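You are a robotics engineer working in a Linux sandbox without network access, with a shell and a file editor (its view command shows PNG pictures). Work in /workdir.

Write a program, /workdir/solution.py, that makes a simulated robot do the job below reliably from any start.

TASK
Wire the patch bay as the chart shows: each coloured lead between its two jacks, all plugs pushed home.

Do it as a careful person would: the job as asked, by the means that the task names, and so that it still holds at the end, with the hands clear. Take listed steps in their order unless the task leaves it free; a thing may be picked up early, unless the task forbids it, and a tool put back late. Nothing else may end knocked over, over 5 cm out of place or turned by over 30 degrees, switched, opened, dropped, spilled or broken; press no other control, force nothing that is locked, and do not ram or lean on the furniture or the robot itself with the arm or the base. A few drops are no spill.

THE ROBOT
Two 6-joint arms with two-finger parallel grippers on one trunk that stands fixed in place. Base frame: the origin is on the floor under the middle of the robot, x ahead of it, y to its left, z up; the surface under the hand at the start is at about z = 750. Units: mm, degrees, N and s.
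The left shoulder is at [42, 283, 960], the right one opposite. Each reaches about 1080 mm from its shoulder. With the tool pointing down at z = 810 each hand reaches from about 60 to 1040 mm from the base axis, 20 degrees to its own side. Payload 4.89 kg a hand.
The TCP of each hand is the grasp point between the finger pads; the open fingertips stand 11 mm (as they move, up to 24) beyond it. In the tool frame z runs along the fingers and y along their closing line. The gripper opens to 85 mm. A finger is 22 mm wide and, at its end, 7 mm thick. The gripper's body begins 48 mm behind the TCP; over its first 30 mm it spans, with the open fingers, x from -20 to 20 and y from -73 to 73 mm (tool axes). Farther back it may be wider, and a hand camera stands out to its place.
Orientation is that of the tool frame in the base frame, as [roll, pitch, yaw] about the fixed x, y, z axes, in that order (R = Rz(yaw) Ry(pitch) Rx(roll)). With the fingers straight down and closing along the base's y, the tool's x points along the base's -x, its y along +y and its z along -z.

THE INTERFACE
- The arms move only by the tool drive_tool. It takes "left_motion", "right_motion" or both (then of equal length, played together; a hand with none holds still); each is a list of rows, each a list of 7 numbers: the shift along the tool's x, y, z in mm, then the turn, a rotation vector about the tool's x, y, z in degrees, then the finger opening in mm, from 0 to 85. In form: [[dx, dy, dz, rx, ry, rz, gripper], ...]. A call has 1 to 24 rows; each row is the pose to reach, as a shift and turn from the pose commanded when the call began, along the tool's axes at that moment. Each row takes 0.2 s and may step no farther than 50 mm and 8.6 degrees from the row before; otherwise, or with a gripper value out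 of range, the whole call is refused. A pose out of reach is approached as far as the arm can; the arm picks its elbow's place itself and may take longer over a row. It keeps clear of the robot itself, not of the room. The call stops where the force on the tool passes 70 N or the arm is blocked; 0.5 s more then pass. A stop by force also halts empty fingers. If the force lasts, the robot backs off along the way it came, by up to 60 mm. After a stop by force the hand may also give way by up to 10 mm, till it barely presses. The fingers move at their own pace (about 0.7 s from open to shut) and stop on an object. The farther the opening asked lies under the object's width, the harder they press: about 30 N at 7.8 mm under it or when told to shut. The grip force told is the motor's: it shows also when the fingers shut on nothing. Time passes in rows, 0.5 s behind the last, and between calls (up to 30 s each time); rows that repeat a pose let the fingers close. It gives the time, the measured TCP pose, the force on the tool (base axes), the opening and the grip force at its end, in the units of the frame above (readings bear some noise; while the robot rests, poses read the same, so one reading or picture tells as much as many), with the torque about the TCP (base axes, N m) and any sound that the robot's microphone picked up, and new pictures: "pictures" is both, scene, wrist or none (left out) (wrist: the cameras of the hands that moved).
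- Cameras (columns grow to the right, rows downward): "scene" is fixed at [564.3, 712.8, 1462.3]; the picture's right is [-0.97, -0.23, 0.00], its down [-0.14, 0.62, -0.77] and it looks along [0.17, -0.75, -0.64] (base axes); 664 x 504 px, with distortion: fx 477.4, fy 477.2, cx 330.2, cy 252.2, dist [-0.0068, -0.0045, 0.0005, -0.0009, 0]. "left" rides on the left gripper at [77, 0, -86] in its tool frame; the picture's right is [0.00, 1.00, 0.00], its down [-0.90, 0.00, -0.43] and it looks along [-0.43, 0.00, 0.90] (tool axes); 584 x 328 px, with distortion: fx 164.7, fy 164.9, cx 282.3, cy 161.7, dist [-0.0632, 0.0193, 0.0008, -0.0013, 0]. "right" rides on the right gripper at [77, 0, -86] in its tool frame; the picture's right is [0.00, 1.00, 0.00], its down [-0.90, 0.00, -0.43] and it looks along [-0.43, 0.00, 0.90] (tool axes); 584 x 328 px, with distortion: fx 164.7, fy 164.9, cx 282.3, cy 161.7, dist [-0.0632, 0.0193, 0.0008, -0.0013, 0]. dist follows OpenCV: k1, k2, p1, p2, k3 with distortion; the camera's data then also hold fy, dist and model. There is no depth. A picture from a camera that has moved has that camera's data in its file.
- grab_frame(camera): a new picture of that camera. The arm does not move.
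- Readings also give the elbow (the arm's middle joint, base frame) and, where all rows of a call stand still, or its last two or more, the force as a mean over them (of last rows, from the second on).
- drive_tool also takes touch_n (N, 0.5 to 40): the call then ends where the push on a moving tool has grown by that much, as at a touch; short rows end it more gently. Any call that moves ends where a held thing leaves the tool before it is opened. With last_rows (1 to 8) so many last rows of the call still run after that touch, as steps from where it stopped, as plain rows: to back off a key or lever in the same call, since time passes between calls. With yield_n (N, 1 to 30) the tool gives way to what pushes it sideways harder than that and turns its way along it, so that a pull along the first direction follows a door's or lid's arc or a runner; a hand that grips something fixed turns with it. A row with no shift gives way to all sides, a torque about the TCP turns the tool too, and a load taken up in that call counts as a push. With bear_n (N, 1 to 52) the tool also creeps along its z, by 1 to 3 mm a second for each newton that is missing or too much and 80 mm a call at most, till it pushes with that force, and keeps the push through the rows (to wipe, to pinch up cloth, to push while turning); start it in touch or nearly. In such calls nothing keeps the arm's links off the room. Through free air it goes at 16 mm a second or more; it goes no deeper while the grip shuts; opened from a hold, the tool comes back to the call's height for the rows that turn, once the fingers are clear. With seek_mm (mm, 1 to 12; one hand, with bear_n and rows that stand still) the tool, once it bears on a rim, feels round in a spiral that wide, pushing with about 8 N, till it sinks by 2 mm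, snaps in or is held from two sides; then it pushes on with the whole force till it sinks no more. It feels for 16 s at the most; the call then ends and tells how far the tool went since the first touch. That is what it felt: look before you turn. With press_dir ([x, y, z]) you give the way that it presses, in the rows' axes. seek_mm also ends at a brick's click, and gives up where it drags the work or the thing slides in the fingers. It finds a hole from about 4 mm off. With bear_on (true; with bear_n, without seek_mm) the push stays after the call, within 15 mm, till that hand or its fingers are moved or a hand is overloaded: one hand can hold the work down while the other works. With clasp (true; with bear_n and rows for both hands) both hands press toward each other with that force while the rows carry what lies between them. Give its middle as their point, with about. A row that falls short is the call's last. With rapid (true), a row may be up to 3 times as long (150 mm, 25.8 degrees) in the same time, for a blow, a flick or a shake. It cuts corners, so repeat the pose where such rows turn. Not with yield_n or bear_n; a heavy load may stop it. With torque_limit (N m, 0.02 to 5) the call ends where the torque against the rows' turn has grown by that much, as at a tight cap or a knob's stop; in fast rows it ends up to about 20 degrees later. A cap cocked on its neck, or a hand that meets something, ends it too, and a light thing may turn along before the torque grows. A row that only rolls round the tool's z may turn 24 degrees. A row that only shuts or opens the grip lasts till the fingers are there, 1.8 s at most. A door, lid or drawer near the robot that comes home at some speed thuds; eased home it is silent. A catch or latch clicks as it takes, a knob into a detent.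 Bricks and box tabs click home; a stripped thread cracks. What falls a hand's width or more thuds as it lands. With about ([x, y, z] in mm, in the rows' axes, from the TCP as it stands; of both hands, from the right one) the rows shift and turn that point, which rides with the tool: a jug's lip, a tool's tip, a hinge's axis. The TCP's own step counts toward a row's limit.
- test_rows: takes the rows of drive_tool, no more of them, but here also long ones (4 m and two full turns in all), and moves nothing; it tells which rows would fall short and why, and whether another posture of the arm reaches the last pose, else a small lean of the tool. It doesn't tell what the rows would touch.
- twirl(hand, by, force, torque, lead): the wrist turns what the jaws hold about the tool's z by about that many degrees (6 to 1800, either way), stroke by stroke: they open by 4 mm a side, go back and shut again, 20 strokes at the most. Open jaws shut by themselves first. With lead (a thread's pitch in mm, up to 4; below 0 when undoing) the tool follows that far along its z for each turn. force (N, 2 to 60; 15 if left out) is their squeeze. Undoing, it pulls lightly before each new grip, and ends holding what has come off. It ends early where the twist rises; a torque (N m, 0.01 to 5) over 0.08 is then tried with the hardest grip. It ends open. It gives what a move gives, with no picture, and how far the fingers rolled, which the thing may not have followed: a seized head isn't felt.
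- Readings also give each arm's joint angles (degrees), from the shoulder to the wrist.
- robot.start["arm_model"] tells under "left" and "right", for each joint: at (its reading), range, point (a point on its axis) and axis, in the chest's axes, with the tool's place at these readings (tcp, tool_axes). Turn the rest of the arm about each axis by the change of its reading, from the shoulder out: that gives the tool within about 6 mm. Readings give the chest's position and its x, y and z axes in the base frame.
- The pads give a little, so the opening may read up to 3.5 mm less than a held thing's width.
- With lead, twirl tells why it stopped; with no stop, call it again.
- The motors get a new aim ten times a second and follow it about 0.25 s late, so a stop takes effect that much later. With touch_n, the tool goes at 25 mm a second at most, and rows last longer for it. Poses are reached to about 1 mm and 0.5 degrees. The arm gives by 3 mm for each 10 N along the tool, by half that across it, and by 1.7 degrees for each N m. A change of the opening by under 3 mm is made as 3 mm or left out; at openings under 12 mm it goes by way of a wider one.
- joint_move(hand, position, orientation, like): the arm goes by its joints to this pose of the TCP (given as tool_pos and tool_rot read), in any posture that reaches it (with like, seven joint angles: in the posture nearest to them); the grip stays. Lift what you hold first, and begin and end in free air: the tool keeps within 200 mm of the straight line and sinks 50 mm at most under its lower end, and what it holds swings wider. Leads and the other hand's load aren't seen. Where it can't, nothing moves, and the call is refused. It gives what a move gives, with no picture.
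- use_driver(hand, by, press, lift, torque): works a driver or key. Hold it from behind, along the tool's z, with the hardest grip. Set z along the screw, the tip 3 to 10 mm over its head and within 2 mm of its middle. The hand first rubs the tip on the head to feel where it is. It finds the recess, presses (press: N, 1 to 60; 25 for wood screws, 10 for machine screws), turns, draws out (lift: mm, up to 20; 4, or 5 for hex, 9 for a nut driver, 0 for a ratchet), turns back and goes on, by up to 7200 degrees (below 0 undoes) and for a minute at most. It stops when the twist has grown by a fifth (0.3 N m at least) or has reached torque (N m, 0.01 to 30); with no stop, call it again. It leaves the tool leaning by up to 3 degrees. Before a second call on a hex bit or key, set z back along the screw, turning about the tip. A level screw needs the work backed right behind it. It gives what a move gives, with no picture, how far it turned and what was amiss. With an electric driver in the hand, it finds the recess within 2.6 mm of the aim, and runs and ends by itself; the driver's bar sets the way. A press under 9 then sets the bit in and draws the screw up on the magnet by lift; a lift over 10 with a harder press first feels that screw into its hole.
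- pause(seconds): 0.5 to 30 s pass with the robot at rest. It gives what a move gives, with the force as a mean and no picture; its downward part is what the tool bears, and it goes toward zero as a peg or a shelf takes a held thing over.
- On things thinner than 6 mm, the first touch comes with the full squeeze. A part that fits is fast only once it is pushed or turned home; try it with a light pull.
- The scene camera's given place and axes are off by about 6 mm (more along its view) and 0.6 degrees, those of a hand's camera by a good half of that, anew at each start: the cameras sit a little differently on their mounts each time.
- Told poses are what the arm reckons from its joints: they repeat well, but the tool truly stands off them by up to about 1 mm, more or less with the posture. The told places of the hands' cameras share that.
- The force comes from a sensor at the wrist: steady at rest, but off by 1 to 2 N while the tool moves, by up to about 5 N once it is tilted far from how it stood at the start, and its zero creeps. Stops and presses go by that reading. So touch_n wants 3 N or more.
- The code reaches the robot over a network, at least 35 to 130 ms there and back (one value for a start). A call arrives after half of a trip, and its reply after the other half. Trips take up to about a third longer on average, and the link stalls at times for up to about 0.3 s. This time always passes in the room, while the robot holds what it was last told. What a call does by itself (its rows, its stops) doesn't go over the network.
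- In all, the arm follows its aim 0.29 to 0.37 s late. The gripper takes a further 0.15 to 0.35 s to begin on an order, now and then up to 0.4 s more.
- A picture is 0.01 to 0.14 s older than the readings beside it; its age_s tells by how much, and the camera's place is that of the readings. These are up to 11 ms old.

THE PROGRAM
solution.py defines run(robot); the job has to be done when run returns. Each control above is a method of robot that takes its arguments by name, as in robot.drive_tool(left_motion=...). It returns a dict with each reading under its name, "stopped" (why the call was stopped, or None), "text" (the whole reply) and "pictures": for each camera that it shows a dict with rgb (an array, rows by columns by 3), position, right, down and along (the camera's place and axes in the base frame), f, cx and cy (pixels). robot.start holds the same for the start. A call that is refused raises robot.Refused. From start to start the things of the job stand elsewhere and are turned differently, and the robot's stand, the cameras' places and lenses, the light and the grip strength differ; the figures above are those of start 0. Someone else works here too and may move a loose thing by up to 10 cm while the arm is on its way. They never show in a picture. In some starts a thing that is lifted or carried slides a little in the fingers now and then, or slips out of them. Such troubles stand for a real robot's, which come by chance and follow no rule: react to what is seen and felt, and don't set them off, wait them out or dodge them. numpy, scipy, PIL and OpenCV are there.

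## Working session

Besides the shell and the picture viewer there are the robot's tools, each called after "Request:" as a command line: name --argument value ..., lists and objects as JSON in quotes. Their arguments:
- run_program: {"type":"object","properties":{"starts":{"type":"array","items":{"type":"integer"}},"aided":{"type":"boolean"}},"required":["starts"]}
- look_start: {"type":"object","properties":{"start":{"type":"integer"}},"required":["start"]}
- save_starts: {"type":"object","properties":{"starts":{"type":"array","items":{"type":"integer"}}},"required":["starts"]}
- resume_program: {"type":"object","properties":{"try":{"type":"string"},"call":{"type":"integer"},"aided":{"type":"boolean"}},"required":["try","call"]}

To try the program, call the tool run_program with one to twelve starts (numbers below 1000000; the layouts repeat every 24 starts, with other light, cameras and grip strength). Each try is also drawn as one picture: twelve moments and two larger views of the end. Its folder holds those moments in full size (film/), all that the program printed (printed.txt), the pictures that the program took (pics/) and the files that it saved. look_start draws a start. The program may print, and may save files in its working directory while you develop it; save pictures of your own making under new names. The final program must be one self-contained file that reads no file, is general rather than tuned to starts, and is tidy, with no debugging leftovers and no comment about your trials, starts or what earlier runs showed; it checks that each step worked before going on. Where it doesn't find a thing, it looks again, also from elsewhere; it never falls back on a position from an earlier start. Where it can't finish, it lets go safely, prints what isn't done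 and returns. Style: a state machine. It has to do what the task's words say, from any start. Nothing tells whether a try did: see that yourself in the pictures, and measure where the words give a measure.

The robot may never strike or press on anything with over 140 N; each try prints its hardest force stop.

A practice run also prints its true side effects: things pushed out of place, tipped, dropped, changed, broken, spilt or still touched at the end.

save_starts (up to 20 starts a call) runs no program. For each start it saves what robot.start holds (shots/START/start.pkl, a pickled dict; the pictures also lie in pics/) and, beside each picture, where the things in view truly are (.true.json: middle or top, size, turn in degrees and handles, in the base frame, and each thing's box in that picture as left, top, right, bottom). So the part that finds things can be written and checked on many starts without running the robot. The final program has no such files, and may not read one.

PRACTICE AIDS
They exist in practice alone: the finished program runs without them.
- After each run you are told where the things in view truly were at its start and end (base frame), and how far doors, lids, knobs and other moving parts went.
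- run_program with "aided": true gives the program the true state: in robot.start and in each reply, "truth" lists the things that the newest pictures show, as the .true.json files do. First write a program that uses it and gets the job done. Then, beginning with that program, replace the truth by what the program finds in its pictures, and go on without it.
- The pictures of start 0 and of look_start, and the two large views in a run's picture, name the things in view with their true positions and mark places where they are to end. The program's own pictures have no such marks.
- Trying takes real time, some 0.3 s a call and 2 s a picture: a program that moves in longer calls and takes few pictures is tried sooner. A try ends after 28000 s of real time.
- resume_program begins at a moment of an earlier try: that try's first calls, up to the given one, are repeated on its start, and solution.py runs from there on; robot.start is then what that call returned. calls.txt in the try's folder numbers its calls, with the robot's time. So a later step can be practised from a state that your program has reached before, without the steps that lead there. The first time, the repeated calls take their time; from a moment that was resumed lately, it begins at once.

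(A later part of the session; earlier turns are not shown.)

```bash
cd /workdir && sed -n 2330,2885p solution.py
```

```text
# -------------------------------------------------------------------- the job

class Job:
    """The state machine. Each state does one step, checks it and returns the next state."""
    SETBACKS_A_ROUND, ROUNDS, MOVES_A_LEAD, SHIFTS_A_LEAD = 8, 2, 3, 3

    def __init__(self, robot):
        self.work = Work(robot)
        self.space, self.arms = self.work.space, self.work.arms
        self.wiring, self.berths = {}, {}
        self.colour = self.options = self.jack = self.lean = None
        self.grasp = self.hold = self.carried = None
        self.views, self.fumbles = [], 0
        self.setbacks, self.moves, self.shifts, self.misses = (collections.Counter() for _ in range(4))
        self.leans, self.stowed = collections.defaultdict(list), set()
        self.searched, self.urgent, self.inspections, self.bay_sure = set(), [], 0, True

    def run(self):
        state = self.survey
        while state is not None:
            try:
                state = state()
            except Exception as setback:
                print(f"Setback with the {self.colour} lead: {setback}" if self.colour else f"Setback: {setback}")
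                self.setbacks[self.colour] += 1
                if self.setbacks[self.colour] >= 2 * self.ROUNDS * self.SETBACKS_A_ROUND:
                    state = self.finish
                else:
                    state = self.shake_off if isinstance(setback, Snag) and self.grasp is None else self.recover

    def open_jacks(self, colour):
        return [jack for jack in self.wiring[colour] if jack not in self.space.seated]

    def unstarted(self):
        return [colour for colour in self.wiring if not self.space.jacks_of(colour)]

    # .................................................................. survey

    def survey(self):
        """Finds the bay and the chart, and reads the chart twice alike."""
        readings = []
        for view in itertools.chain(self.work.sweep(), self.work.face_chart()):
            self.work.find_fixtures(view)
            reading = self.space.chart and self.space.chart.read(view)
            if reading and reading in readings and self.space.bay:
                self.wiring = reading
                self.allot_berths()
                return self.calibrate
            readings.append(reading)
        raise Setback("the bay or the chart could not be made out")

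    def calibrate(self):
        """Calibrates each hand's camera that can see the bay."""
        done = []
        for arm in 2 * self.arms[::-1]:
            if arm not in done:
                self.work.find_fixtures(self.work.overview())
                with contextlib.suppress(Setback):
                    self.work.calibrate(arm)
                    done.append(arm)
                    self.work.align_scene(self.work.overview())
        if not done:
            self.wiring = {}
            raise Setback("the bay could not be looked at")
        return self.choose_lead

    # ............................................................ the order

    def column(self, colour, row=OUT):
        return dict(self.wiring[colour])[row]

    def waits(self, colour):
        """Whether a lead's second plug has to wait, since it would bar the way to another lead's jack in the back row."""
        return any(self.column(other) <= self.column(colour, IN) for other in self.to_the_right(colour))

    def allot_berths(self):
        """Gives each waiting plug a front jack to stand in, if one is to spare; the others wait on the panel."""
        self.berths = {}
        for colour in sorted(filter(self.waits, self.wiring), key=self.column):
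            needed = [jack for other, jacks in self.wiring.items() for jack in jacks if other not in self.berths]
            spare = [(IN, column) for column in (self.column(colour), self.column(colour) - 1) if column >= 0]
            if spare := [jack for jack in spare if jack not in [*needed, *self.berths.values()]]:
                self.berths[colour] = spare[0]

    def turn(self, colour):
        """Leads go in from left to right. A plug waits on the panel no longer than it must; berths are left last, from the right."""
        order = (0, self.column(colour))
        if colour in self.stowed:
            order = (1, -self.column(colour)) if colour in self.berths else (0, self.column(colour, IN) + 0.5)
        return self.setbacks[colour] // self.SETBACKS_A_ROUND, colour not in self.urgent[-1:], order

    def to_the_right(self, colour):
        return {other: jacks for other, jacks in self.wiring.items() if self.column(other) > self.column(colour)}

    def landing(self, colour):
        """Which way from the first plug the second should stand: in front, or further left if that is where it is to go or wait."""
        if self.waits(colour) and colour not in self.berths:
            return -120.0
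        return -112.0 if self.berths.get(colour, max(self.wiring[colour]))[1] < self.column(colour) else -97.0

    def doubted(self):
        return [colour for colour, plug in self.space.loose.items() if not plug.score and colour not in self.searched]

    def choose_lead(self):
        space = self.space
        view = self.work.overview()
        moved = self.work.find_fixtures(view)
        self.work.sense_leads([view], self.unstarted())
        if moved or not self.bay_sure:
            self.bay_sure, views = True, self.work.view_bay(3)
            self.work.locate_bay(views)
            self.work.track_bay(views)
            self.work.align_scene(view)
            self.searched.clear()
        self.work.sense_standing([view], self.searched)
        waiting = [colour for colour in self.wiring if self.open_jacks(colour) and self.turn(colour)[0] < self.ROUNDS]
        if not waiting or any(arm.heard("pop") for arm in self.arms):
            return self.inspect
        due = min(waiting, key=self.turn)
        self.colour = colour = (self.doubted() or [due])[-1]
        self.options = Options(space, colour, min(self.wiring[colour]), self.landing(colour), self.leans[colour])
        if not space.jacks_of(colour):
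            return self.find_lead
        if self.misses[colour] >= 3 and self.may_unplug():
            return self.unplug
        return self.take_second if colour == due and (colour in self.stowed or not self.waits(colour)) else self.stow_second

    # ..................................................... a lead on the table

    def study(self, colour):
        """Looks at a lead on the table, and at its neighbours, from three sides."""
        self.views = []
        near = Outlook((170.0, 210.0, 270.0), (42.0, 56.0, 70.0, 84.0))
        for outlook in (Outlook((230.0, 280.0, 340.0), (58.0, 70.0, 84.0)), near, near):
            lead = self.space.lying[colour]
            self.views.append(self.work.look_at(lead.beads[:, :3], outlook, self.views))
            self.work.sense_leads(self.views, self.unstarted(), lead.middle)
            if colour not in self.space.lying:
                raise Setback(f"the {colour} lead is not where it was")

    def find_lead(self):
        space, colour, sweep = self.space, self.colour, self.work.sweep()
        while colour not in space.lying and (view := next(sweep, None)):
            self.work.sense_leads([view], self.unstarted())
        if colour in space.lying and space.lying[colour].middle[2] < PANEL_Z - 10.0:
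            self.study(colour)
        else:
            self.views = self.work.sense_fallen(colour)
        if colour not in space.lying:
            raise Setback(f"the {colour} lead is nowhere to be seen")
        if space.under_chart(colour):
            self.setbacks[colour] = self.ROUNDS * self.SETBACKS_A_ROUND
            raise Setback(f"the {colour} lead is caught under the chart")
        return self.plan_lead

    def plan_lead(self):
        """Wires the lead from where it lies, unless it had better be laid elsewhere first."""
        space, colour, options = self.space, self.colour, self.options
        lead, plans = space.lying[colour], [(BLOCKED, None)]
        for arm, plug in itertools.product(self.arms, lead.plugs):
            clutter = space.clutter(colour).plus([beside(lead.beads, plug.centre, plug.axis, TIP, 60.0)])
            plans += [(grasp.cost + options.best(arm, grasp.slant, grasp.side)[0], grasp)
                      for grasp in wiring_grasps(space, arm, plug, lead.rest(plug), clutter)]
        cost, grasp = min(plans, key=lambda plan: plan[0])
        if grasp is None or cost > options.least() + 7.0 and self.moves[colour] < self.MOVES_A_LEAD:
            move_cost, *move = plan_move(space, colour, options)
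            if move_cost < cost and move_cost < BLOCKED and self.moves[colour] < 3 * self.MOVES_A_LEAD:
                return functools.partial(self.move_lead, colour, *move)
        return functools.partial(self.take_first, grasp) if grasp else self.clear_neighbour

    def clear_neighbour(self):
        """Lays the lead that is most in the way somewhere else."""
        tree = cKDTree(self.space.lying[self.colour].beads[:, :3])
        nearness = {colour: np.sum(tree.query(lead.beads[:, :3])[0] < 45.0) for colour, lead in self.space.lying.items()}
        for colour in sorted(nearness, key=nearness.get, reverse=True):
            if colour != self.colour and nearness[colour] and self.moves[colour] < 2 * self.MOVES_A_LEAD:
                self.study(colour)
                cost, *move = plan_move(self.space, colour)
                if cost < BLOCKED and not self.space.under_chart(colour):
                    return functools.partial(self.move_lead, colour, *move)
        raise Setback("the lead cannot be taken hold of")

    def pinch(self, grasp, colour):
        """Goes in, with a last look on the way, and shuts the fingers."""
        arm, (p, R) = grasp.arm, grasp.pose()
        self.work.go(arm, backed_off(p, R), R)
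        arm.grip(grasp.opening)
        view = self.work.look(arm)
        if grasp.plug:
            lying = grasp.plug.centre[2] < LYING_Z + 0.1
            plug = refine_plug([view, *self.views], colour, grasp.plug, lying, 2.0) if self.views else grasp.plug
            (fit,), (shown,) = outline_fit(view, colour, plug.centre[None], plug.axis[None], 2.5, lying)
            if self.views and shown > 0.5 and fit < 0.2 * shown or np.linalg.norm(plug.centre - grasp.plug.centre) > 7.0:
                raise Setback("the plug is not where it was")
            grasp = grasp.onto(plug)
            p, R = grasp.pose()
        elif view.sample(grasp.centre + 3.0 * sphere(20), view.mask(colour)).max() < 0.5:
            raise Setback("the cord is not where it was")
        self.grasp = grasp
        arm.tether = arm.p
        if grasp.centre[2] > PANEL_Z - 10.0 or self.space.jacks_of(colour):
            self.searched.clear()
        arm.creep([backed_off(p, R, share) for share in (0.85, 0.65, 0.45, 0.3, 0.15, 0.0)], [R] * 6, 8.0)
        arm.settle(p, R)
        arm.grip(SHUT)
        low, high = (6.0 if grasp.behind else 10.0, 16.0) if grasp.plug else (1.2, 7.0)
        if not low < arm.width < high:
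            raise Setback(f"the fingers stopped at {arm.width:.0f} mm")
        self.hold = Hold(grasp.slant, grasp.depth, grasp.behind)

    def pick_up(self, grasp, colour):
        self.pinch(grasp, colour)
        self.carried = colour
        del self.space.lying[colour]
        grasp.arm.line(grasp.arm.p + 30.0 * UP, step=8.0)

    def lay_down(self, bend, way):
        grasp, arm = self.grasp, self.grasp.arm
        places, axes = grasp.laying(bend, way, 20)
        self.work.go(arm, places[0], axes[0], grasp.load)
        arm.move(places[1:-1], axes[1:-1])
        arm.follow(*straight(arm.p, arm.R, places[-1], axes[-1], 4.0), touch_n=6.0)
        self.space.lying[self.carried] = Lead(beads(laid_out(bend, way), CORD_R))
        self.let_go(OPEN)

    def let_go(self, opening):
        arm = self.grasp.arm
        self.grasp = self.hold = self.carried = None
        self.fumbles = 0
        arm.grip(opening)
        arm.feel_along(*straight(arm.p, arm.R, backed_off(arm.p, arm.R), arm.R, 7.0))

    def move_lead(self, colour, grasp, bend, way):
        self.moves[colour] += 1
        self.pick_up(grasp, colour)
        self.lay_down(bend, way)
        return self.find_lead

    def take_first(self, grasp):
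        self.pick_up(grasp, self.colour)
        return self.bring_first

    def see_hang(self):
        """Where the second plug hangs from the upright held one, and which way it points, in the tool frame; or None."""
        arm = self.grasp.arm
        arm.wait(1.0)
        held, view = self.hold.plug(arm), self.work.look(arm)
        self.work.track_bay([view])
        loose = hanging_plug(view, self.work.look(), self.colour, held)
        return loose and Plug((loose.centre - arm.p) @ arm.R, loose.axis @ arm.R, loose.score)

    def bring_first(self):
        """Turns the held plug upright in front of the bay, sees how the lead hangs, and chooses the hand's lean."""
        grasp, arm, bay = self.grasp, self.grasp.arm, self.space.bay
        self.jack, lean = min(self.wiring[self.colour]), self.options.best(arm, grasp.slant, grasp.side)[1]
        shifts = np.array(list(itertools.product((-70.0, 0.0, 70.0, 140.0), (-90.0, -130.0, -180.0, -240.0), (180.0, 210.0, 240.0))))
        p, R = self.hold.upright(bay.jack(self.jack) + shifts @ bay.axes.T, lean)
        cost = self.space.cost(arm, p, R, arm.span, self.space.clutter(strict=True), 16.0, grasp.load)
        self.work.go(arm, p[np.argmin(cost + np.linalg.norm(shifts, axis=1) / 300)], R, grasp.load)
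        hang = self.see_hang()
        if hang is None and self.setbacks[self.colour] < 2:
            raise Setback("the lead does not hang freely")
        hang = hang or self.hold.hang(grasp.side, grasp.drop)
        offset = arm.R @ (hang.centre - self.hold.centre)
        rest = grasp.pose()[1] @ arm.R.T @ spin(UP * SWERVE) @ flat(offset)
        self.grasp = grasp = dataclasses.replace(grasp, rest=rest, drop=-offset[2])
        cost, self.lean = self.options.best(arm, grasp.slant, grasp.side)
        if cost > self.options.least() + 20.0:
            raise Setback("the lead hangs the wrong way round")
        return functools.partial(self.hover, hang)

    def landing_jacks(self):
        """The front jacks that the hanging plug may stand in, the best one first."""
        space, colour = self.space, self.colour
        if self.waits(colour) and colour not in self.berths:
            return
        for jack in (self.berths.get(colour, max(self.wiring[colour])), (IN, self.column(colour))):
            above = space.bay.jack(jack) + UP * np.arange(20.0, 150.0, 15.0)[:, None]
            if abs(jack[1] - self.column(colour)) <= 1 and space.clutter().distance(above, 40.0).min() > 29.0:
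                yield jack

    def hover(self, hang):
        """Brings the hanging plug over a front jack or, if none will do, over the spot that it hangs toward."""
        grasp, bay = self.grasp, self.space.bay
        for jack in self.landing_jacks():
            spot = bay.jack(jack)
            cost, lean = plan_landing(self.space, grasp, self.hold, hang, spot, self.lean)
            if cost < 20.0:
                break
        else:
            jack, lean = None, self.lean
            spot = bay.jack(self.jack) + max(np.linalg.norm(grasp.rest), HANG_GAP) * heading(lean + grasp.side)
        R = self.hold.upright(spot, lean)[1]
        self.work.go(grasp.arm, spot + HEADROOM * UP - R @ hang.at(TIP), R, grasp.load)
        grasp.arm.tether = grasp.arm.p
        self.searched.clear()
        return functools.partial(self.land_second, hang, spot, jack, 0)

    def land_second(self, hang, spot, jack, tries):
        """Sets the hanging plug down first. If it is to drop into a jack's mouth and has not, it is lifted for another try."""
        arm, above = self.grasp.arm, (self.grasp.arm.p, self.grasp.arm.R)
        if (seen := self.see_hang()) and seen.score > hang.score - 0.08:
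            hang = seen
        R, bay = arm.R, self.space.bay
        offset = Plug(R @ hang.centre, R @ hang.axis)
        tips = strokes(bay.jack(jack), offset, R @ CAMERA_AT, 11.5 + 4.6 * tries) if jack else [spot + 12.0 * UP] * 4 + [spot - 12.0 * UP]
        poses = [(tip - offset.at(TIP), R) for tip in tips]
        arm.creep(*joined([above, *poses], 5.0), 9.0)
        view = self.aim()
        if jack and tries < 2 and not dropped_in(view, self.colour, self.space.bay.jack(jack)):
            arm.feel_along(*joined([(arm.p, arm.R), poses[-1], above], 6.0))
            return functools.partial(self.land_second, Plug(hang.centre, hang.axis, 0.0), spot, jack, tries + 1)
        return functools.partial(self.seat_plug, Plug(resting_plug(bay, jack).centre if jack else spot + TIP * UP, -UP, 0.0))

    # ........................................................ plugs on the bay

    def aim(self):
        """Holds the plug just over its jack; gives the view by which the bay's place is checked from there."""
        arm = self.grasp.arm
        arm.creep(*straight(arm.p, arm.R, *self.hold.upright(self.space.bay.jack(self.jack) + SKIM * UP, self.lean), 5.0, 4.0), 9.0)
        view = self.work.look(arm)
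        self.work.track_bay([view])
        return view

    def seat_plug(self, landed=None):
        arm, space, colour = self.grasp.arm, self.space, self.colour
        self.bay_sure = False
        seating = Seating(arm, self.hold, space.bay.jack(self.jack), self.lean)
        if self.jack in self.wiring[colour]:
            seating.push_home()
            self.note_seated(self.jack, colour)
        else:
            seating.stand()
            space.loose[colour], self.misses[colour] = resting_plug(space.bay, self.jack), 0
            self.stowed.add(colour)
        self.bay_sure = True
        if landed:
            space.loose[colour] = landed
            self.leans[colour].append(self.lean)
        self.let_go(NARROW)
        return self.choose_lead

    def note_seated(self, jack, colour):
        self.space.seated[jack], self.space.sags[colour] = colour, Sag()
        self.space.loose.pop(colour, None)
        self.misses[colour] = 0
        self.urgent = [other for other in self.urgent if other != colour]

    def locate_second(self):
        """Finds the loose plug of a lead whose other plug is home, and sees what has become of its neighbours."""
        space, colour = self.space, self.colour
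        self.searched.add(colour)
        self.views = []
        while len(self.views) < 6:
            anchor, plug = space.ends(colour)
            ahead = (plug.centre - anchor.centre) @ space.bay.axes[:, 1] < 10.0 and len(self.views) < 4
            outlook = Outlook((125.0, 150.0, 180.0, 220.0, 280.0) if plug.score else (200.0, 240.0, 290.0), (36.0, 46.0, 56.0, 66.0),
                              50.0, 27.0, -space.bay.axes[:, 1] if ahead else None, anchor.centre)
            self.views.append(self.work.look_at(plug.at(np.array([-24.0, 0.0, 24.0])), outlook, self.views))
            self.work.track_bay(self.views)
            found = loose_plugs(self.views, colour, space.bay, anchor) if len(self.views) > 1 else []
            if found:
                steady = np.linalg.norm(found[0].centre - plug.centre) < 3.0 and angle_between(found[0].axis, plug.axis) < 10.0
                space.loose[colour] = found[0]
                if steady and len(self.views) > 2 and found[0].score > 0.5:
                    self.work.sense_standing(self.views, self.searched)
                    return
        self.misses[colour] += 1
        space.loose[colour].score = 0.0
        raise Setback("the loose plug was not found")

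    def may_unplug(self):
        """Setting a lead down afresh takes the room on its right; without that room it is the last thing to try."""
        return self.turn(self.colour)[0] > 0 or not any(self.space.jacks_of(other) for other in self.to_the_right(self.colour))

    def remedy(self, then, fault=0.0):
        """The state that stands a badly placed loose plug better, judged by how the bay will be when it is taken; or None."""
        space, colour, jack = self.space, self.colour, self.jack
        spot = space.bay.jack((OUT, self.column(colour))) + HANG_GAP * heading(space.bay.yaw + self.landing(colour))
        cost = wiring_cost(then, colour, jack) + fault + 6.0 * self.misses[colour]
        if cost < 9.0 or self.shifts[colour] >= self.SHIFTS_A_LEAD * (1 + self.turn(colour)[0]):
            return None
        gain = cost - wiring_cost(then.shifted(colour, Plug(spot + TIP * UP, -UP)), colour, jack)
        effort, *plan = plan_second(space, colour, spot, (0.0, BY_NECK))
        if gain > 20.0 and effort > 20.0 and self.may_unplug():
            return self.unplug
        return functools.partial(self.shift_second, spot, *plan) if effort < min(gain, 70.0) else None

    def stow_second(self):
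        """Sees that a loose plug is where it can wait: in its berth, or else upright on the panel, since a leaning one slides."""
        space, colour = self.space, self.colour
        self.locate_second()
        self.jack, plug = self.berths.get(colour, self.open_jacks(colour)[0]), space.loose[colour]
        if colour in self.berths and not rests_in(plug, space.bay, self.jack):
            return self.remedy(space) or self.bring_second
        if colour not in self.berths:
            ahead = {other: jacks for other, jacks in self.to_the_right(colour).items() if self.column(other) <= self.jack[1]}
            tilt = angle_between(plug.axis, -UP) - 14.0 * self.shifts[colour]
            if remedy := self.remedy(space.wired(ahead), 10.0 * ramp(tilt, 12.0, 22.0)):
                return remedy
        if self.waits(colour):
            self.stowed.add(colour)
        return self.choose_lead

    def take_second(self):
        """Finds the loose plug whose turn it is; if its neighbours are as they were, it goes to its jack."""
        self.locate_second()
        self.jack = self.open_jacks(self.colour)[0]
        return self.choose_lead if self.doubted() else self.remedy(self.space) or self.bring_second

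    def bring_second(self):
        """Skims the loose plug to the chosen jack, unless a neighbour had better go first."""
        space, colour = self.space, self.colour
        cost, grasp, tips, leans = plan_second(space, colour, space.bay.bottom(self.jack))
        for other in space.loose if cost > 14.0 else ():
            if 0 < abs(self.column(other) - self.column(colour)) <= 3 and other not in self.urgent and {colour, other} <= self.stowed:
                later = wiring_cost(space.wired({other: self.wiring[other]}), colour, self.jack)
                if later < cost - 8.0 and wiring_cost(space, other, self.open_jacks(other)[0]) < cost - 4.0:
                    self.urgent = [*(lead for lead in self.urgent if lead != colour), colour, other]
                    return self.choose_lead
        self.misses[colour] += 1
        if cost > 70.0:
            raise Setback("the loose plug cannot be brought to its jack")
        self.skim(grasp, tips, leans)
        self.aim()
        return self.seat_plug

    def skim(self, grasp, tips, leans):
        """Takes the loose plug, turns it upright and carries it along just above the panel."""
        self.pinch(grasp, self.colour)
        arm, plug, self.lean = grasp.arm, self.grasp.plug, leans[-1]
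        self.space.loose[self.colour], self.space.sags[self.colour] = Plug(plug.centre, plug.axis, 0.0), Sag()
        arm.line(arm.p + self.grasp.lift, step=5.0)
        arm.forget("pop")
        arm.feel_along(*joined([(arm.p, arm.R), *zip(*self.hold.upright(tips, leans))], 8.0), undo=True)

    def shift_second(self, spot, grasp, tips, leans):
        """Stands the loose plug on a better spot."""
        arm, colour = grasp.arm, self.colour
        self.shifts[colour] += 1
        self.skim(grasp, np.r_[tips, [spot + SKIM * UP]], np.r_[leans, leans[-1]])
        arm.follow(*straight(arm.p, arm.R, arm.p - (SKIM + 2.0) * UP, arm.R, 2.0), touch_n=TUG_N)
        self.space.loose[colour], self.misses[colour] = Plug(spot + TIP * UP, -UP, 0.0), 0
        self.let_go(NARROW)
        return self.choose_lead

    def unplug(self):
        """Draws the seated plug out again, so that the loose one hangs free and can be set down afresh."""
        space, colour = self.space, self.colour
        jack, lean = space.jacks_of(colour)[0], self.leans[colour][-1]
        plug, clutter = seated_plug(space.bay, jack), space.clutter(colour)
        self.misses[colour] = 0
        self.shifts[colour] += 1
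        self.leans[colour].append(lean)
        rest = flat(space.loose[colour].centre - plug.centre)
        grasps = [grasp for arm in self.arms for grasp in wiring_grasps(space, arm, plug, rest, clutter) if grasp.cost < 25.0]
        if not grasps:
            raise Setback("the seated plug cannot be taken hold of")
        grasp = min(grasps, key=lambda g: g.cost + angle_between(-g.inward, heading(lean)) / 10
                    + self.options.best(g.arm, g.slant, g.side)[0])
        arm, grasp.drop, self.views = grasp.arm, 1.5 * HANG_DROP, []
        self.pinch(grasp, colour)
        arm.line(arm.p + (SHAFT + SKIM) * UP, step=3.0)
        arm.forget("pop")
        if arm.width < 10.0:
            raise Setback("the plug did not come out")
        del space.seated[jack], space.loose[colour]
        self.stowed.discard(colour)
        self.carried = colour
        arm.feel_along(*straight(arm.p, arm.R, arm.p + (grasp.drop + HEADROOM) * UP, arm.R, 8.0))
        return self.bring_first

    # ................................................................ the end

    def put_back(self):
        """Lays the carried lead in the clear; if that fails again and again, it is lowered where it is."""
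        arm = self.grasp.arm
        self.fumbles += 1
        if self.fumbles > 3:
            self.carried = None
            arm.follow(*straight(arm.p, arm.R, arm.p - (arm.p[2] - TABLE_Z - 30.0) * UP, arm.R, 5.0), touch_n=5.0)
            return
        tip = self.hold.plug(arm).at(TIP)
        if self.space.bay.box().distance(tip) < HOVER - 10.0 and tip[2] > PANEL_Z - SHAFT:
            arm.feel_along(*straight(arm.p, arm.R, arm.p + (PANEL_Z + HOVER - tip[2]) * UP, arm.R, 8.0))
        options = self.options if self.carried == self.colour and self.fumbles == 1 else None
        cost, bend, way = Places(self.space, self.carried, options).choose(self.grasp)
        if cost >= BLOCKED:
            raise Setback("there is no place to lay the lead")
        arm.tether = arm.p
        self.lay_down(bend, way)

    def shake_off(self):
        """Frees the fingers of a cord: they open wide and, the next time, turn; where there is no room, the hand steps aside."""
        arm = next(arm for arm in self.arms if arm.tether is not None)
        R = arm.R @ spin(UP * 50.0 * (-1) ** sum(self.setbacks.values()) * (arm.opening == WIDE))
        if self.space.cost(arm, arm.p, R, WIDE, self.space.clutter()) < BLOCKED:
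            arm.grip(WIDE)
            arm.follow(*straight(arm.p, arm.R, arm.p, R), touch_n=TUG_N)
        else:
            aside = arm.p + 25.0 * unit(self.space.chance.normal(size=3) + UP)
            arm.follow(*straight(arm.p, arm.R, aside, arm.R, 5.0), touch_n=TUG_N)
        return self.choose_lead

    def recover(self):
        """Puts down what the hand holds and draws back, so that the lead can be looked at afresh."""
        if self.carried and self.grasp.arm.width > 1.2:
            self.put_back()
        if self.grasp is not None:
            if self.colour in self.space.loose and self.grasp.arm.width > 1.2 and self.hold:
                held = self.hold.plug(self.grasp.arm)
                self.space.loose[self.colour] = Plug(held.centre, held.axis, 0.0)
            self.let_go(OPEN)
        if self.wiring:
            return self.choose_lead
        return self.survey if self.setbacks[None] < 3 else self.finish

    def inspect(self):
        """Sees that each plug stands in its jack. One that does not show there is taken up again, as is the least clear after a pop."""
        space, popped = self.space, sum(arm.forget("pop") for arm in self.arms)
        self.inspections += not popped
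        if self.inspections > 2:
            return self.finish
        scores = self.work.judge_seated()
        for rank, jack in enumerate(sorted(scores, key=scores.get)):
            if scores[jack] < (0.5 if rank < popped else 0.15):
                colour = space.seated.pop(jack)
                space.loose.pop(colour, None)
                self.stowed.discard(colour)
                if space.jacks_of(colour):
                    space.loose[colour] = Plug(space.bay.jack(jack) + TIP * UP, -UP, 0.0)
                    self.stowed.add(colour)
                self.searched.clear()
        return self.choose_lead if any(self.open_jacks(colour) for colour in self.wiring) else self.finish

    def finish(self):
        if self.grasp is not None:
            with contextlib.suppress(Setback):
                self.let_go(OPEN)
        for arm in self.arms:
            try:
                self.work.park(arm)
            except Setback as setback:
                print(f"The {arm.name} arm is not drawn back: {setback}")
        if not self.wiring:
            print("Not done: the bay or the chart could not be made out, so no lead is wired.")
        for colour in self.wiring:
            for row, column in self.open_jacks(colour):
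                print(f"Not done: the {colour} plug in {('OUT', 'IN')[row]} jack {column + 1}.")
        return None


def run(robot):
    Job(robot).run()
```

```bash
cd /workdir && mkdir -p bak/r039 && cp -r parts bak/r039/ && cp solution.py bak/r039/solution_final.py; ls runs | tail -40; ls runs | grep -E "start(13|37|61|109|205|253|1021)$"
```

```text
033_start222
033_start223
034_start13
035_start242
035_start244
035_start248
035_start250
035_start251
035_start252
035_start254
035_start255
035_start256
035_start258
035_start261
035_start263
036_start1000
036_start1001
036_start1002
036_start1003
036_start1004
036_start1005
036_start1006
036_start1007
036_start1008
036_start1009
036_start1010
036_start1011
037_start1021
038_start1012
038_start1013
038_start1014
038_start1015
038_start1016
038_start1017
038_start1018
038_start1019
038_start1020
038_start1021
038_start1022
038_start1023
016_start13
017_start13
019_start37
034_start13
037_start1021
038_start1021
```

```bash
cd /workdir && ls runs/037_start1021 runs/037_start1021/* | head -30; ls runs/034_start13 | head; cat runs/034_start13/printed.txt | head -30; grep -n -i "chart" runs/038_start1021/log.txt | head -20
```

```text
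runs/037_start1021:
pics

runs/037_start1021/pics:
000_left.json
000_left.png
000_right.json
000_right.png
000_scene.json
000_scene.png
pics
4:[  10.2 c5 p1]    fixtures: chart [1049.  -66.  750.] -85.9 0.734
6:[  10.2 c6 p2]    fixtures: chart [1049.  -66.  750.] -85.9 0.734
10:[  10.2 c7 p3]    fixtures: chart [1049.  -66.  750.] -85.9 0.734
30:[  44.6 c20 p10]    fixtures: chart [1040.  -51.  750.] -85.9 0.734
51:[  83.2 c36 p17]    fixtures: chart [1040.  -51.  750.] -85.9 0.738
108:[ 214.4 c98 p28]    fixtures: chart [1040.  -51.  750.] -85.9 0.738
127:[ 242.5 c108 p32]    fixtures: chart [1040.  -51.  750.] -85.9 0.737
203:[ 471.1 c197 p48]    fixtures: chart [1040.  -51.  750.] -85.9 0.738
259:[ 575.2 c252 p55]    fixtures: chart [1040.  -51.  750.] -85.9 0.738
307:[ 671.7 c304 p62]    fixtures: chart [1040.  -51.  750.] -85.9 0.738
380:[ 887.2 c391 p78]    fixtures: chart [1040.  -51.  750.] -85.9 0.738
399:[ 911.3 c401 p82]    fixtures: chart [1040.  -51.  750.] -85.9 0.738
477:[1134.3 c489 p98]    fixtures: chart [1040.  -51.  750.] -85.9 0.738
497:[1153.0 c497 p102]    fixtures: chart [1040.  -51.  750.] -85.9 0.738
530:[1236.7 c529 p113] SETBACK the white lead is caught under the chart
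534:[1242.8 c531 p114]    fixtures: chart [1040.  -51.  750.] -85.9 0.738
610:[1460.3 c619 p130]    fixtures: chart [1040.  -51.  750.] -85.9 0.737
631:[1486.0 c629 p134]    fixtures: chart [1040.  -51.  750.] -85.9 0.738
717:[1735.1 c733 p150]    fixtures: chart [1040.  -51.  750.] -85.9 0.738
772:[1836.3 c785 p157]    fixtures: chart [1040.  -51.  750.] -85.9 0.738cat: runs/034_start13/printed.txt: No such file or directory
```

View /workdir/runs/037_start1021/pics/000_scene.png

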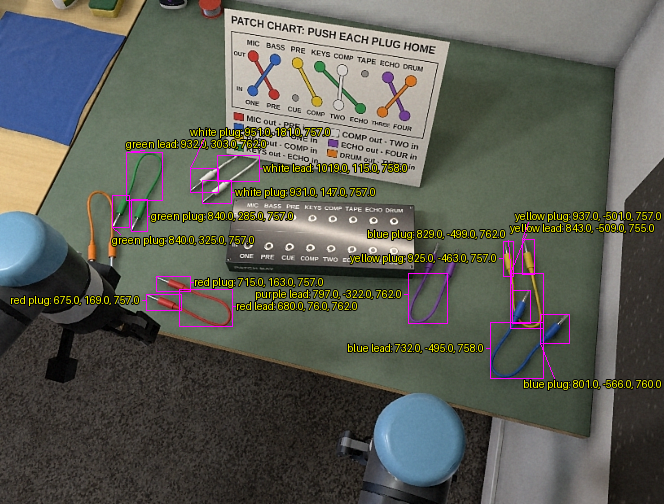

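```bash
cd /workdir && sed -n 515,535p runs/038_start1021/log.txt; grep -n -E "SETBACK|white" runs/038_start1021/log.txt | cut -c1-200 | sed -n 1,80p
```

```text
[1173.1 c507 p107]     route  left [0, 36, 1] [(0.7, 0.1), (0.7, 0.1)]
[1179.0 c509 p108] STATE move_lead white
[1179.0 c509 p108]   grasp orange left plug 70 False 0.1 [753. 309. 757.] to [853. 349. 757.] -135
[1179.0 c509 p108]     route  left [0, 1] [(0.7, 0.1)]
[1185.1 c511 p109]    last look [-0.  -0.3  0. ] 0.1 1.0 1.0 | -
[1192.3 c515 p109]    width 13.9 39.7 [-0.4  0.4 -0.3] [ 0.  -0.2 -0.1]
[1193.8 c516 p109]     route  left [0, 2, 1] [(4.2, 0.4), (3.6, 1.1)]
[1227.3 c523 p110] STATE find_lead white
[1227.3 c523 p110]    look_at left [3.6, 4.5] [949. 201. 899.]
[1227.3 c523 p110]     route  left [0, 1] [(0.7, 0.1)]
[1229.0 c525 p111]    look_at left [4.0] [936. 272. 800.]
[1229.0 c525 p111]     route  left [0, 1] [(1.0, 0.1)]
[1232.9 c527 p112]    look_at left [6.7] [919. 175. 843.]
[1232.9 c527 p112]     route  left [0, 12, 1] [(0.8, 0.1), (0.2, 0.1)]
[1236.7 c528 p112]     tare left [-0.5 -1.3  1.4] 42
[1236.7 c529 p113] SETBACK the white lead is caught under the chart
[1236.7 c529 p113] STATE recover white
[1236.7 c529 p113] STATE choose_lead white
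[1236.7 c529 p113]     route  left [0, 1] [(3.0, 0.1)]
[1242.8 c531 p114]    fixtures: chart [1040.  -51.  750.] -85.9 0.738
[1242.8 c531 p114]    fixtures: bay [870. -97. 802.] -77.9 0.061 0.058
8:[  10.2 c6 p2] {'red': [(0, 0), (1, 1)], 'blue': [(0, 1), (1, 0)], 'yellow': [(0, 2), (1, 3)], 'green': [(0, 3), (1, 5)], 'white': [(0, 4), (1, 4)], 'purple': [(0, 6), (1, 7)], 'orange': [(0, 7), (1
499:[1153.0 c497 p102] STATE find_lead white
506:[1166.3 c503 p105] STATE plan_lead white
509:[1166.3 c503 p105] STATE clear_neighbour white
516:[1179.0 c509 p108] STATE move_lead white
522:[1227.3 c523 p110] STATE find_lead white
530:[1236.7 c529 p113] SETBACK the white lead is caught under the chart
531:[1236.7 c529 p113] STATE recover white
532:[1236.7 c529 p113] STATE choose_lead white
941:[2167.2 c952 p178] STATE find_lead white
948:[2181.8 c958 p181] STATE plan_lead white
951:[2181.8 c958 p181] STATE move_lead white
952:[2181.8 c958 p181]   grasp white left plug 70 False 0.1 [939. 142. 757.] to [711. 145. 757.] 90
958:[2216.9 c967 p183] SETBACK stopped in row 10 (left hand): the force on the tool passed its limit at 70 N (the readings are from after the stop); the commanded pose is now the measured one
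959:[2216.9 c967 p183] STATE recover white
962:[2222.7 c970 p184] SETBACK stopped in row 9 (left hand): the force on the tool passed its limit at 72 N (the readings are from after the stop); the commanded pose is now the measured one
963:[2222.7 c970 p184] STATE recover white
966:[2231.6 c973 p185] SETBACK stopped in row 13 (left hand): the force on the tool passed its limit at 95 N (the readings are from after the stop); the commanded pose is now the measured one
967:[2231.6 c973 p185] STATE recover white
970:[2238.8 c976 p186] SETBACK stopped in row 9 (left hand): the force on the tool passed its limit at 83 N (the readings are from after the stop); the commanded pose is now the measured one
971:[2238.8 c976 p186] STATE recover white
972:[2245.1 c979 p186] STATE choose_lead white
976:[2248.9 c981 p187] STATE find_lead white
983:[2257.2 c985 p189] SETBACK the white lead is not where it was
984:[2257.2 c985 p189] STATE recover white
985:[2257.2 c985 p189] STATE choose_lead white
987:[2263.1 c986 p189] SETBACK the arm fell short
988:[2263.1 c986 p189] STATE recover white
989:[2263.1 c986 p189] STATE choose_lead white
1002:[2280.7 c995 p193] STATE find_lead white
1012:[2292.9 c1001 p196] STATE plan_lead white
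1015:[2292.9 c1001 p196] STATE move_lead white
1016:[2292.9 c1001 p196]   grasp white left cord 257 72 True 12.2 [940.  73. 752.] to [711. 145. 757.] 90
1018:[2300.6 c1004 p197] SETBACK the cord is not where it was
1019:[2300.6 c1004 p197] STATE recover white
1020:[2300.6 c1004 p197] STATE choose_lead white
1024:[2311.2 c1008 p198] STATE find_lead white
1033:[2325.6 c1014 p201] SETBACK the white lead is not where it was
1034:[2325.6 c1014 p201] STATE recover white
1035:[2325.6 c1014 p201] STATE choose_lead white
1039:[2332.3 c1017 p202] STATE inspect white
1065:[2376.4 c1042 p214] STATE choose_lead white
1069:[2380.1 c1044 p215] STATE inspect white
1095:[2424.9 c1069 p227] STATE choose_lead white
1099:[2428.6 c1071 p228] STATE inspect white
1100:[2428.6 c1071 p228] STATE finish white
```

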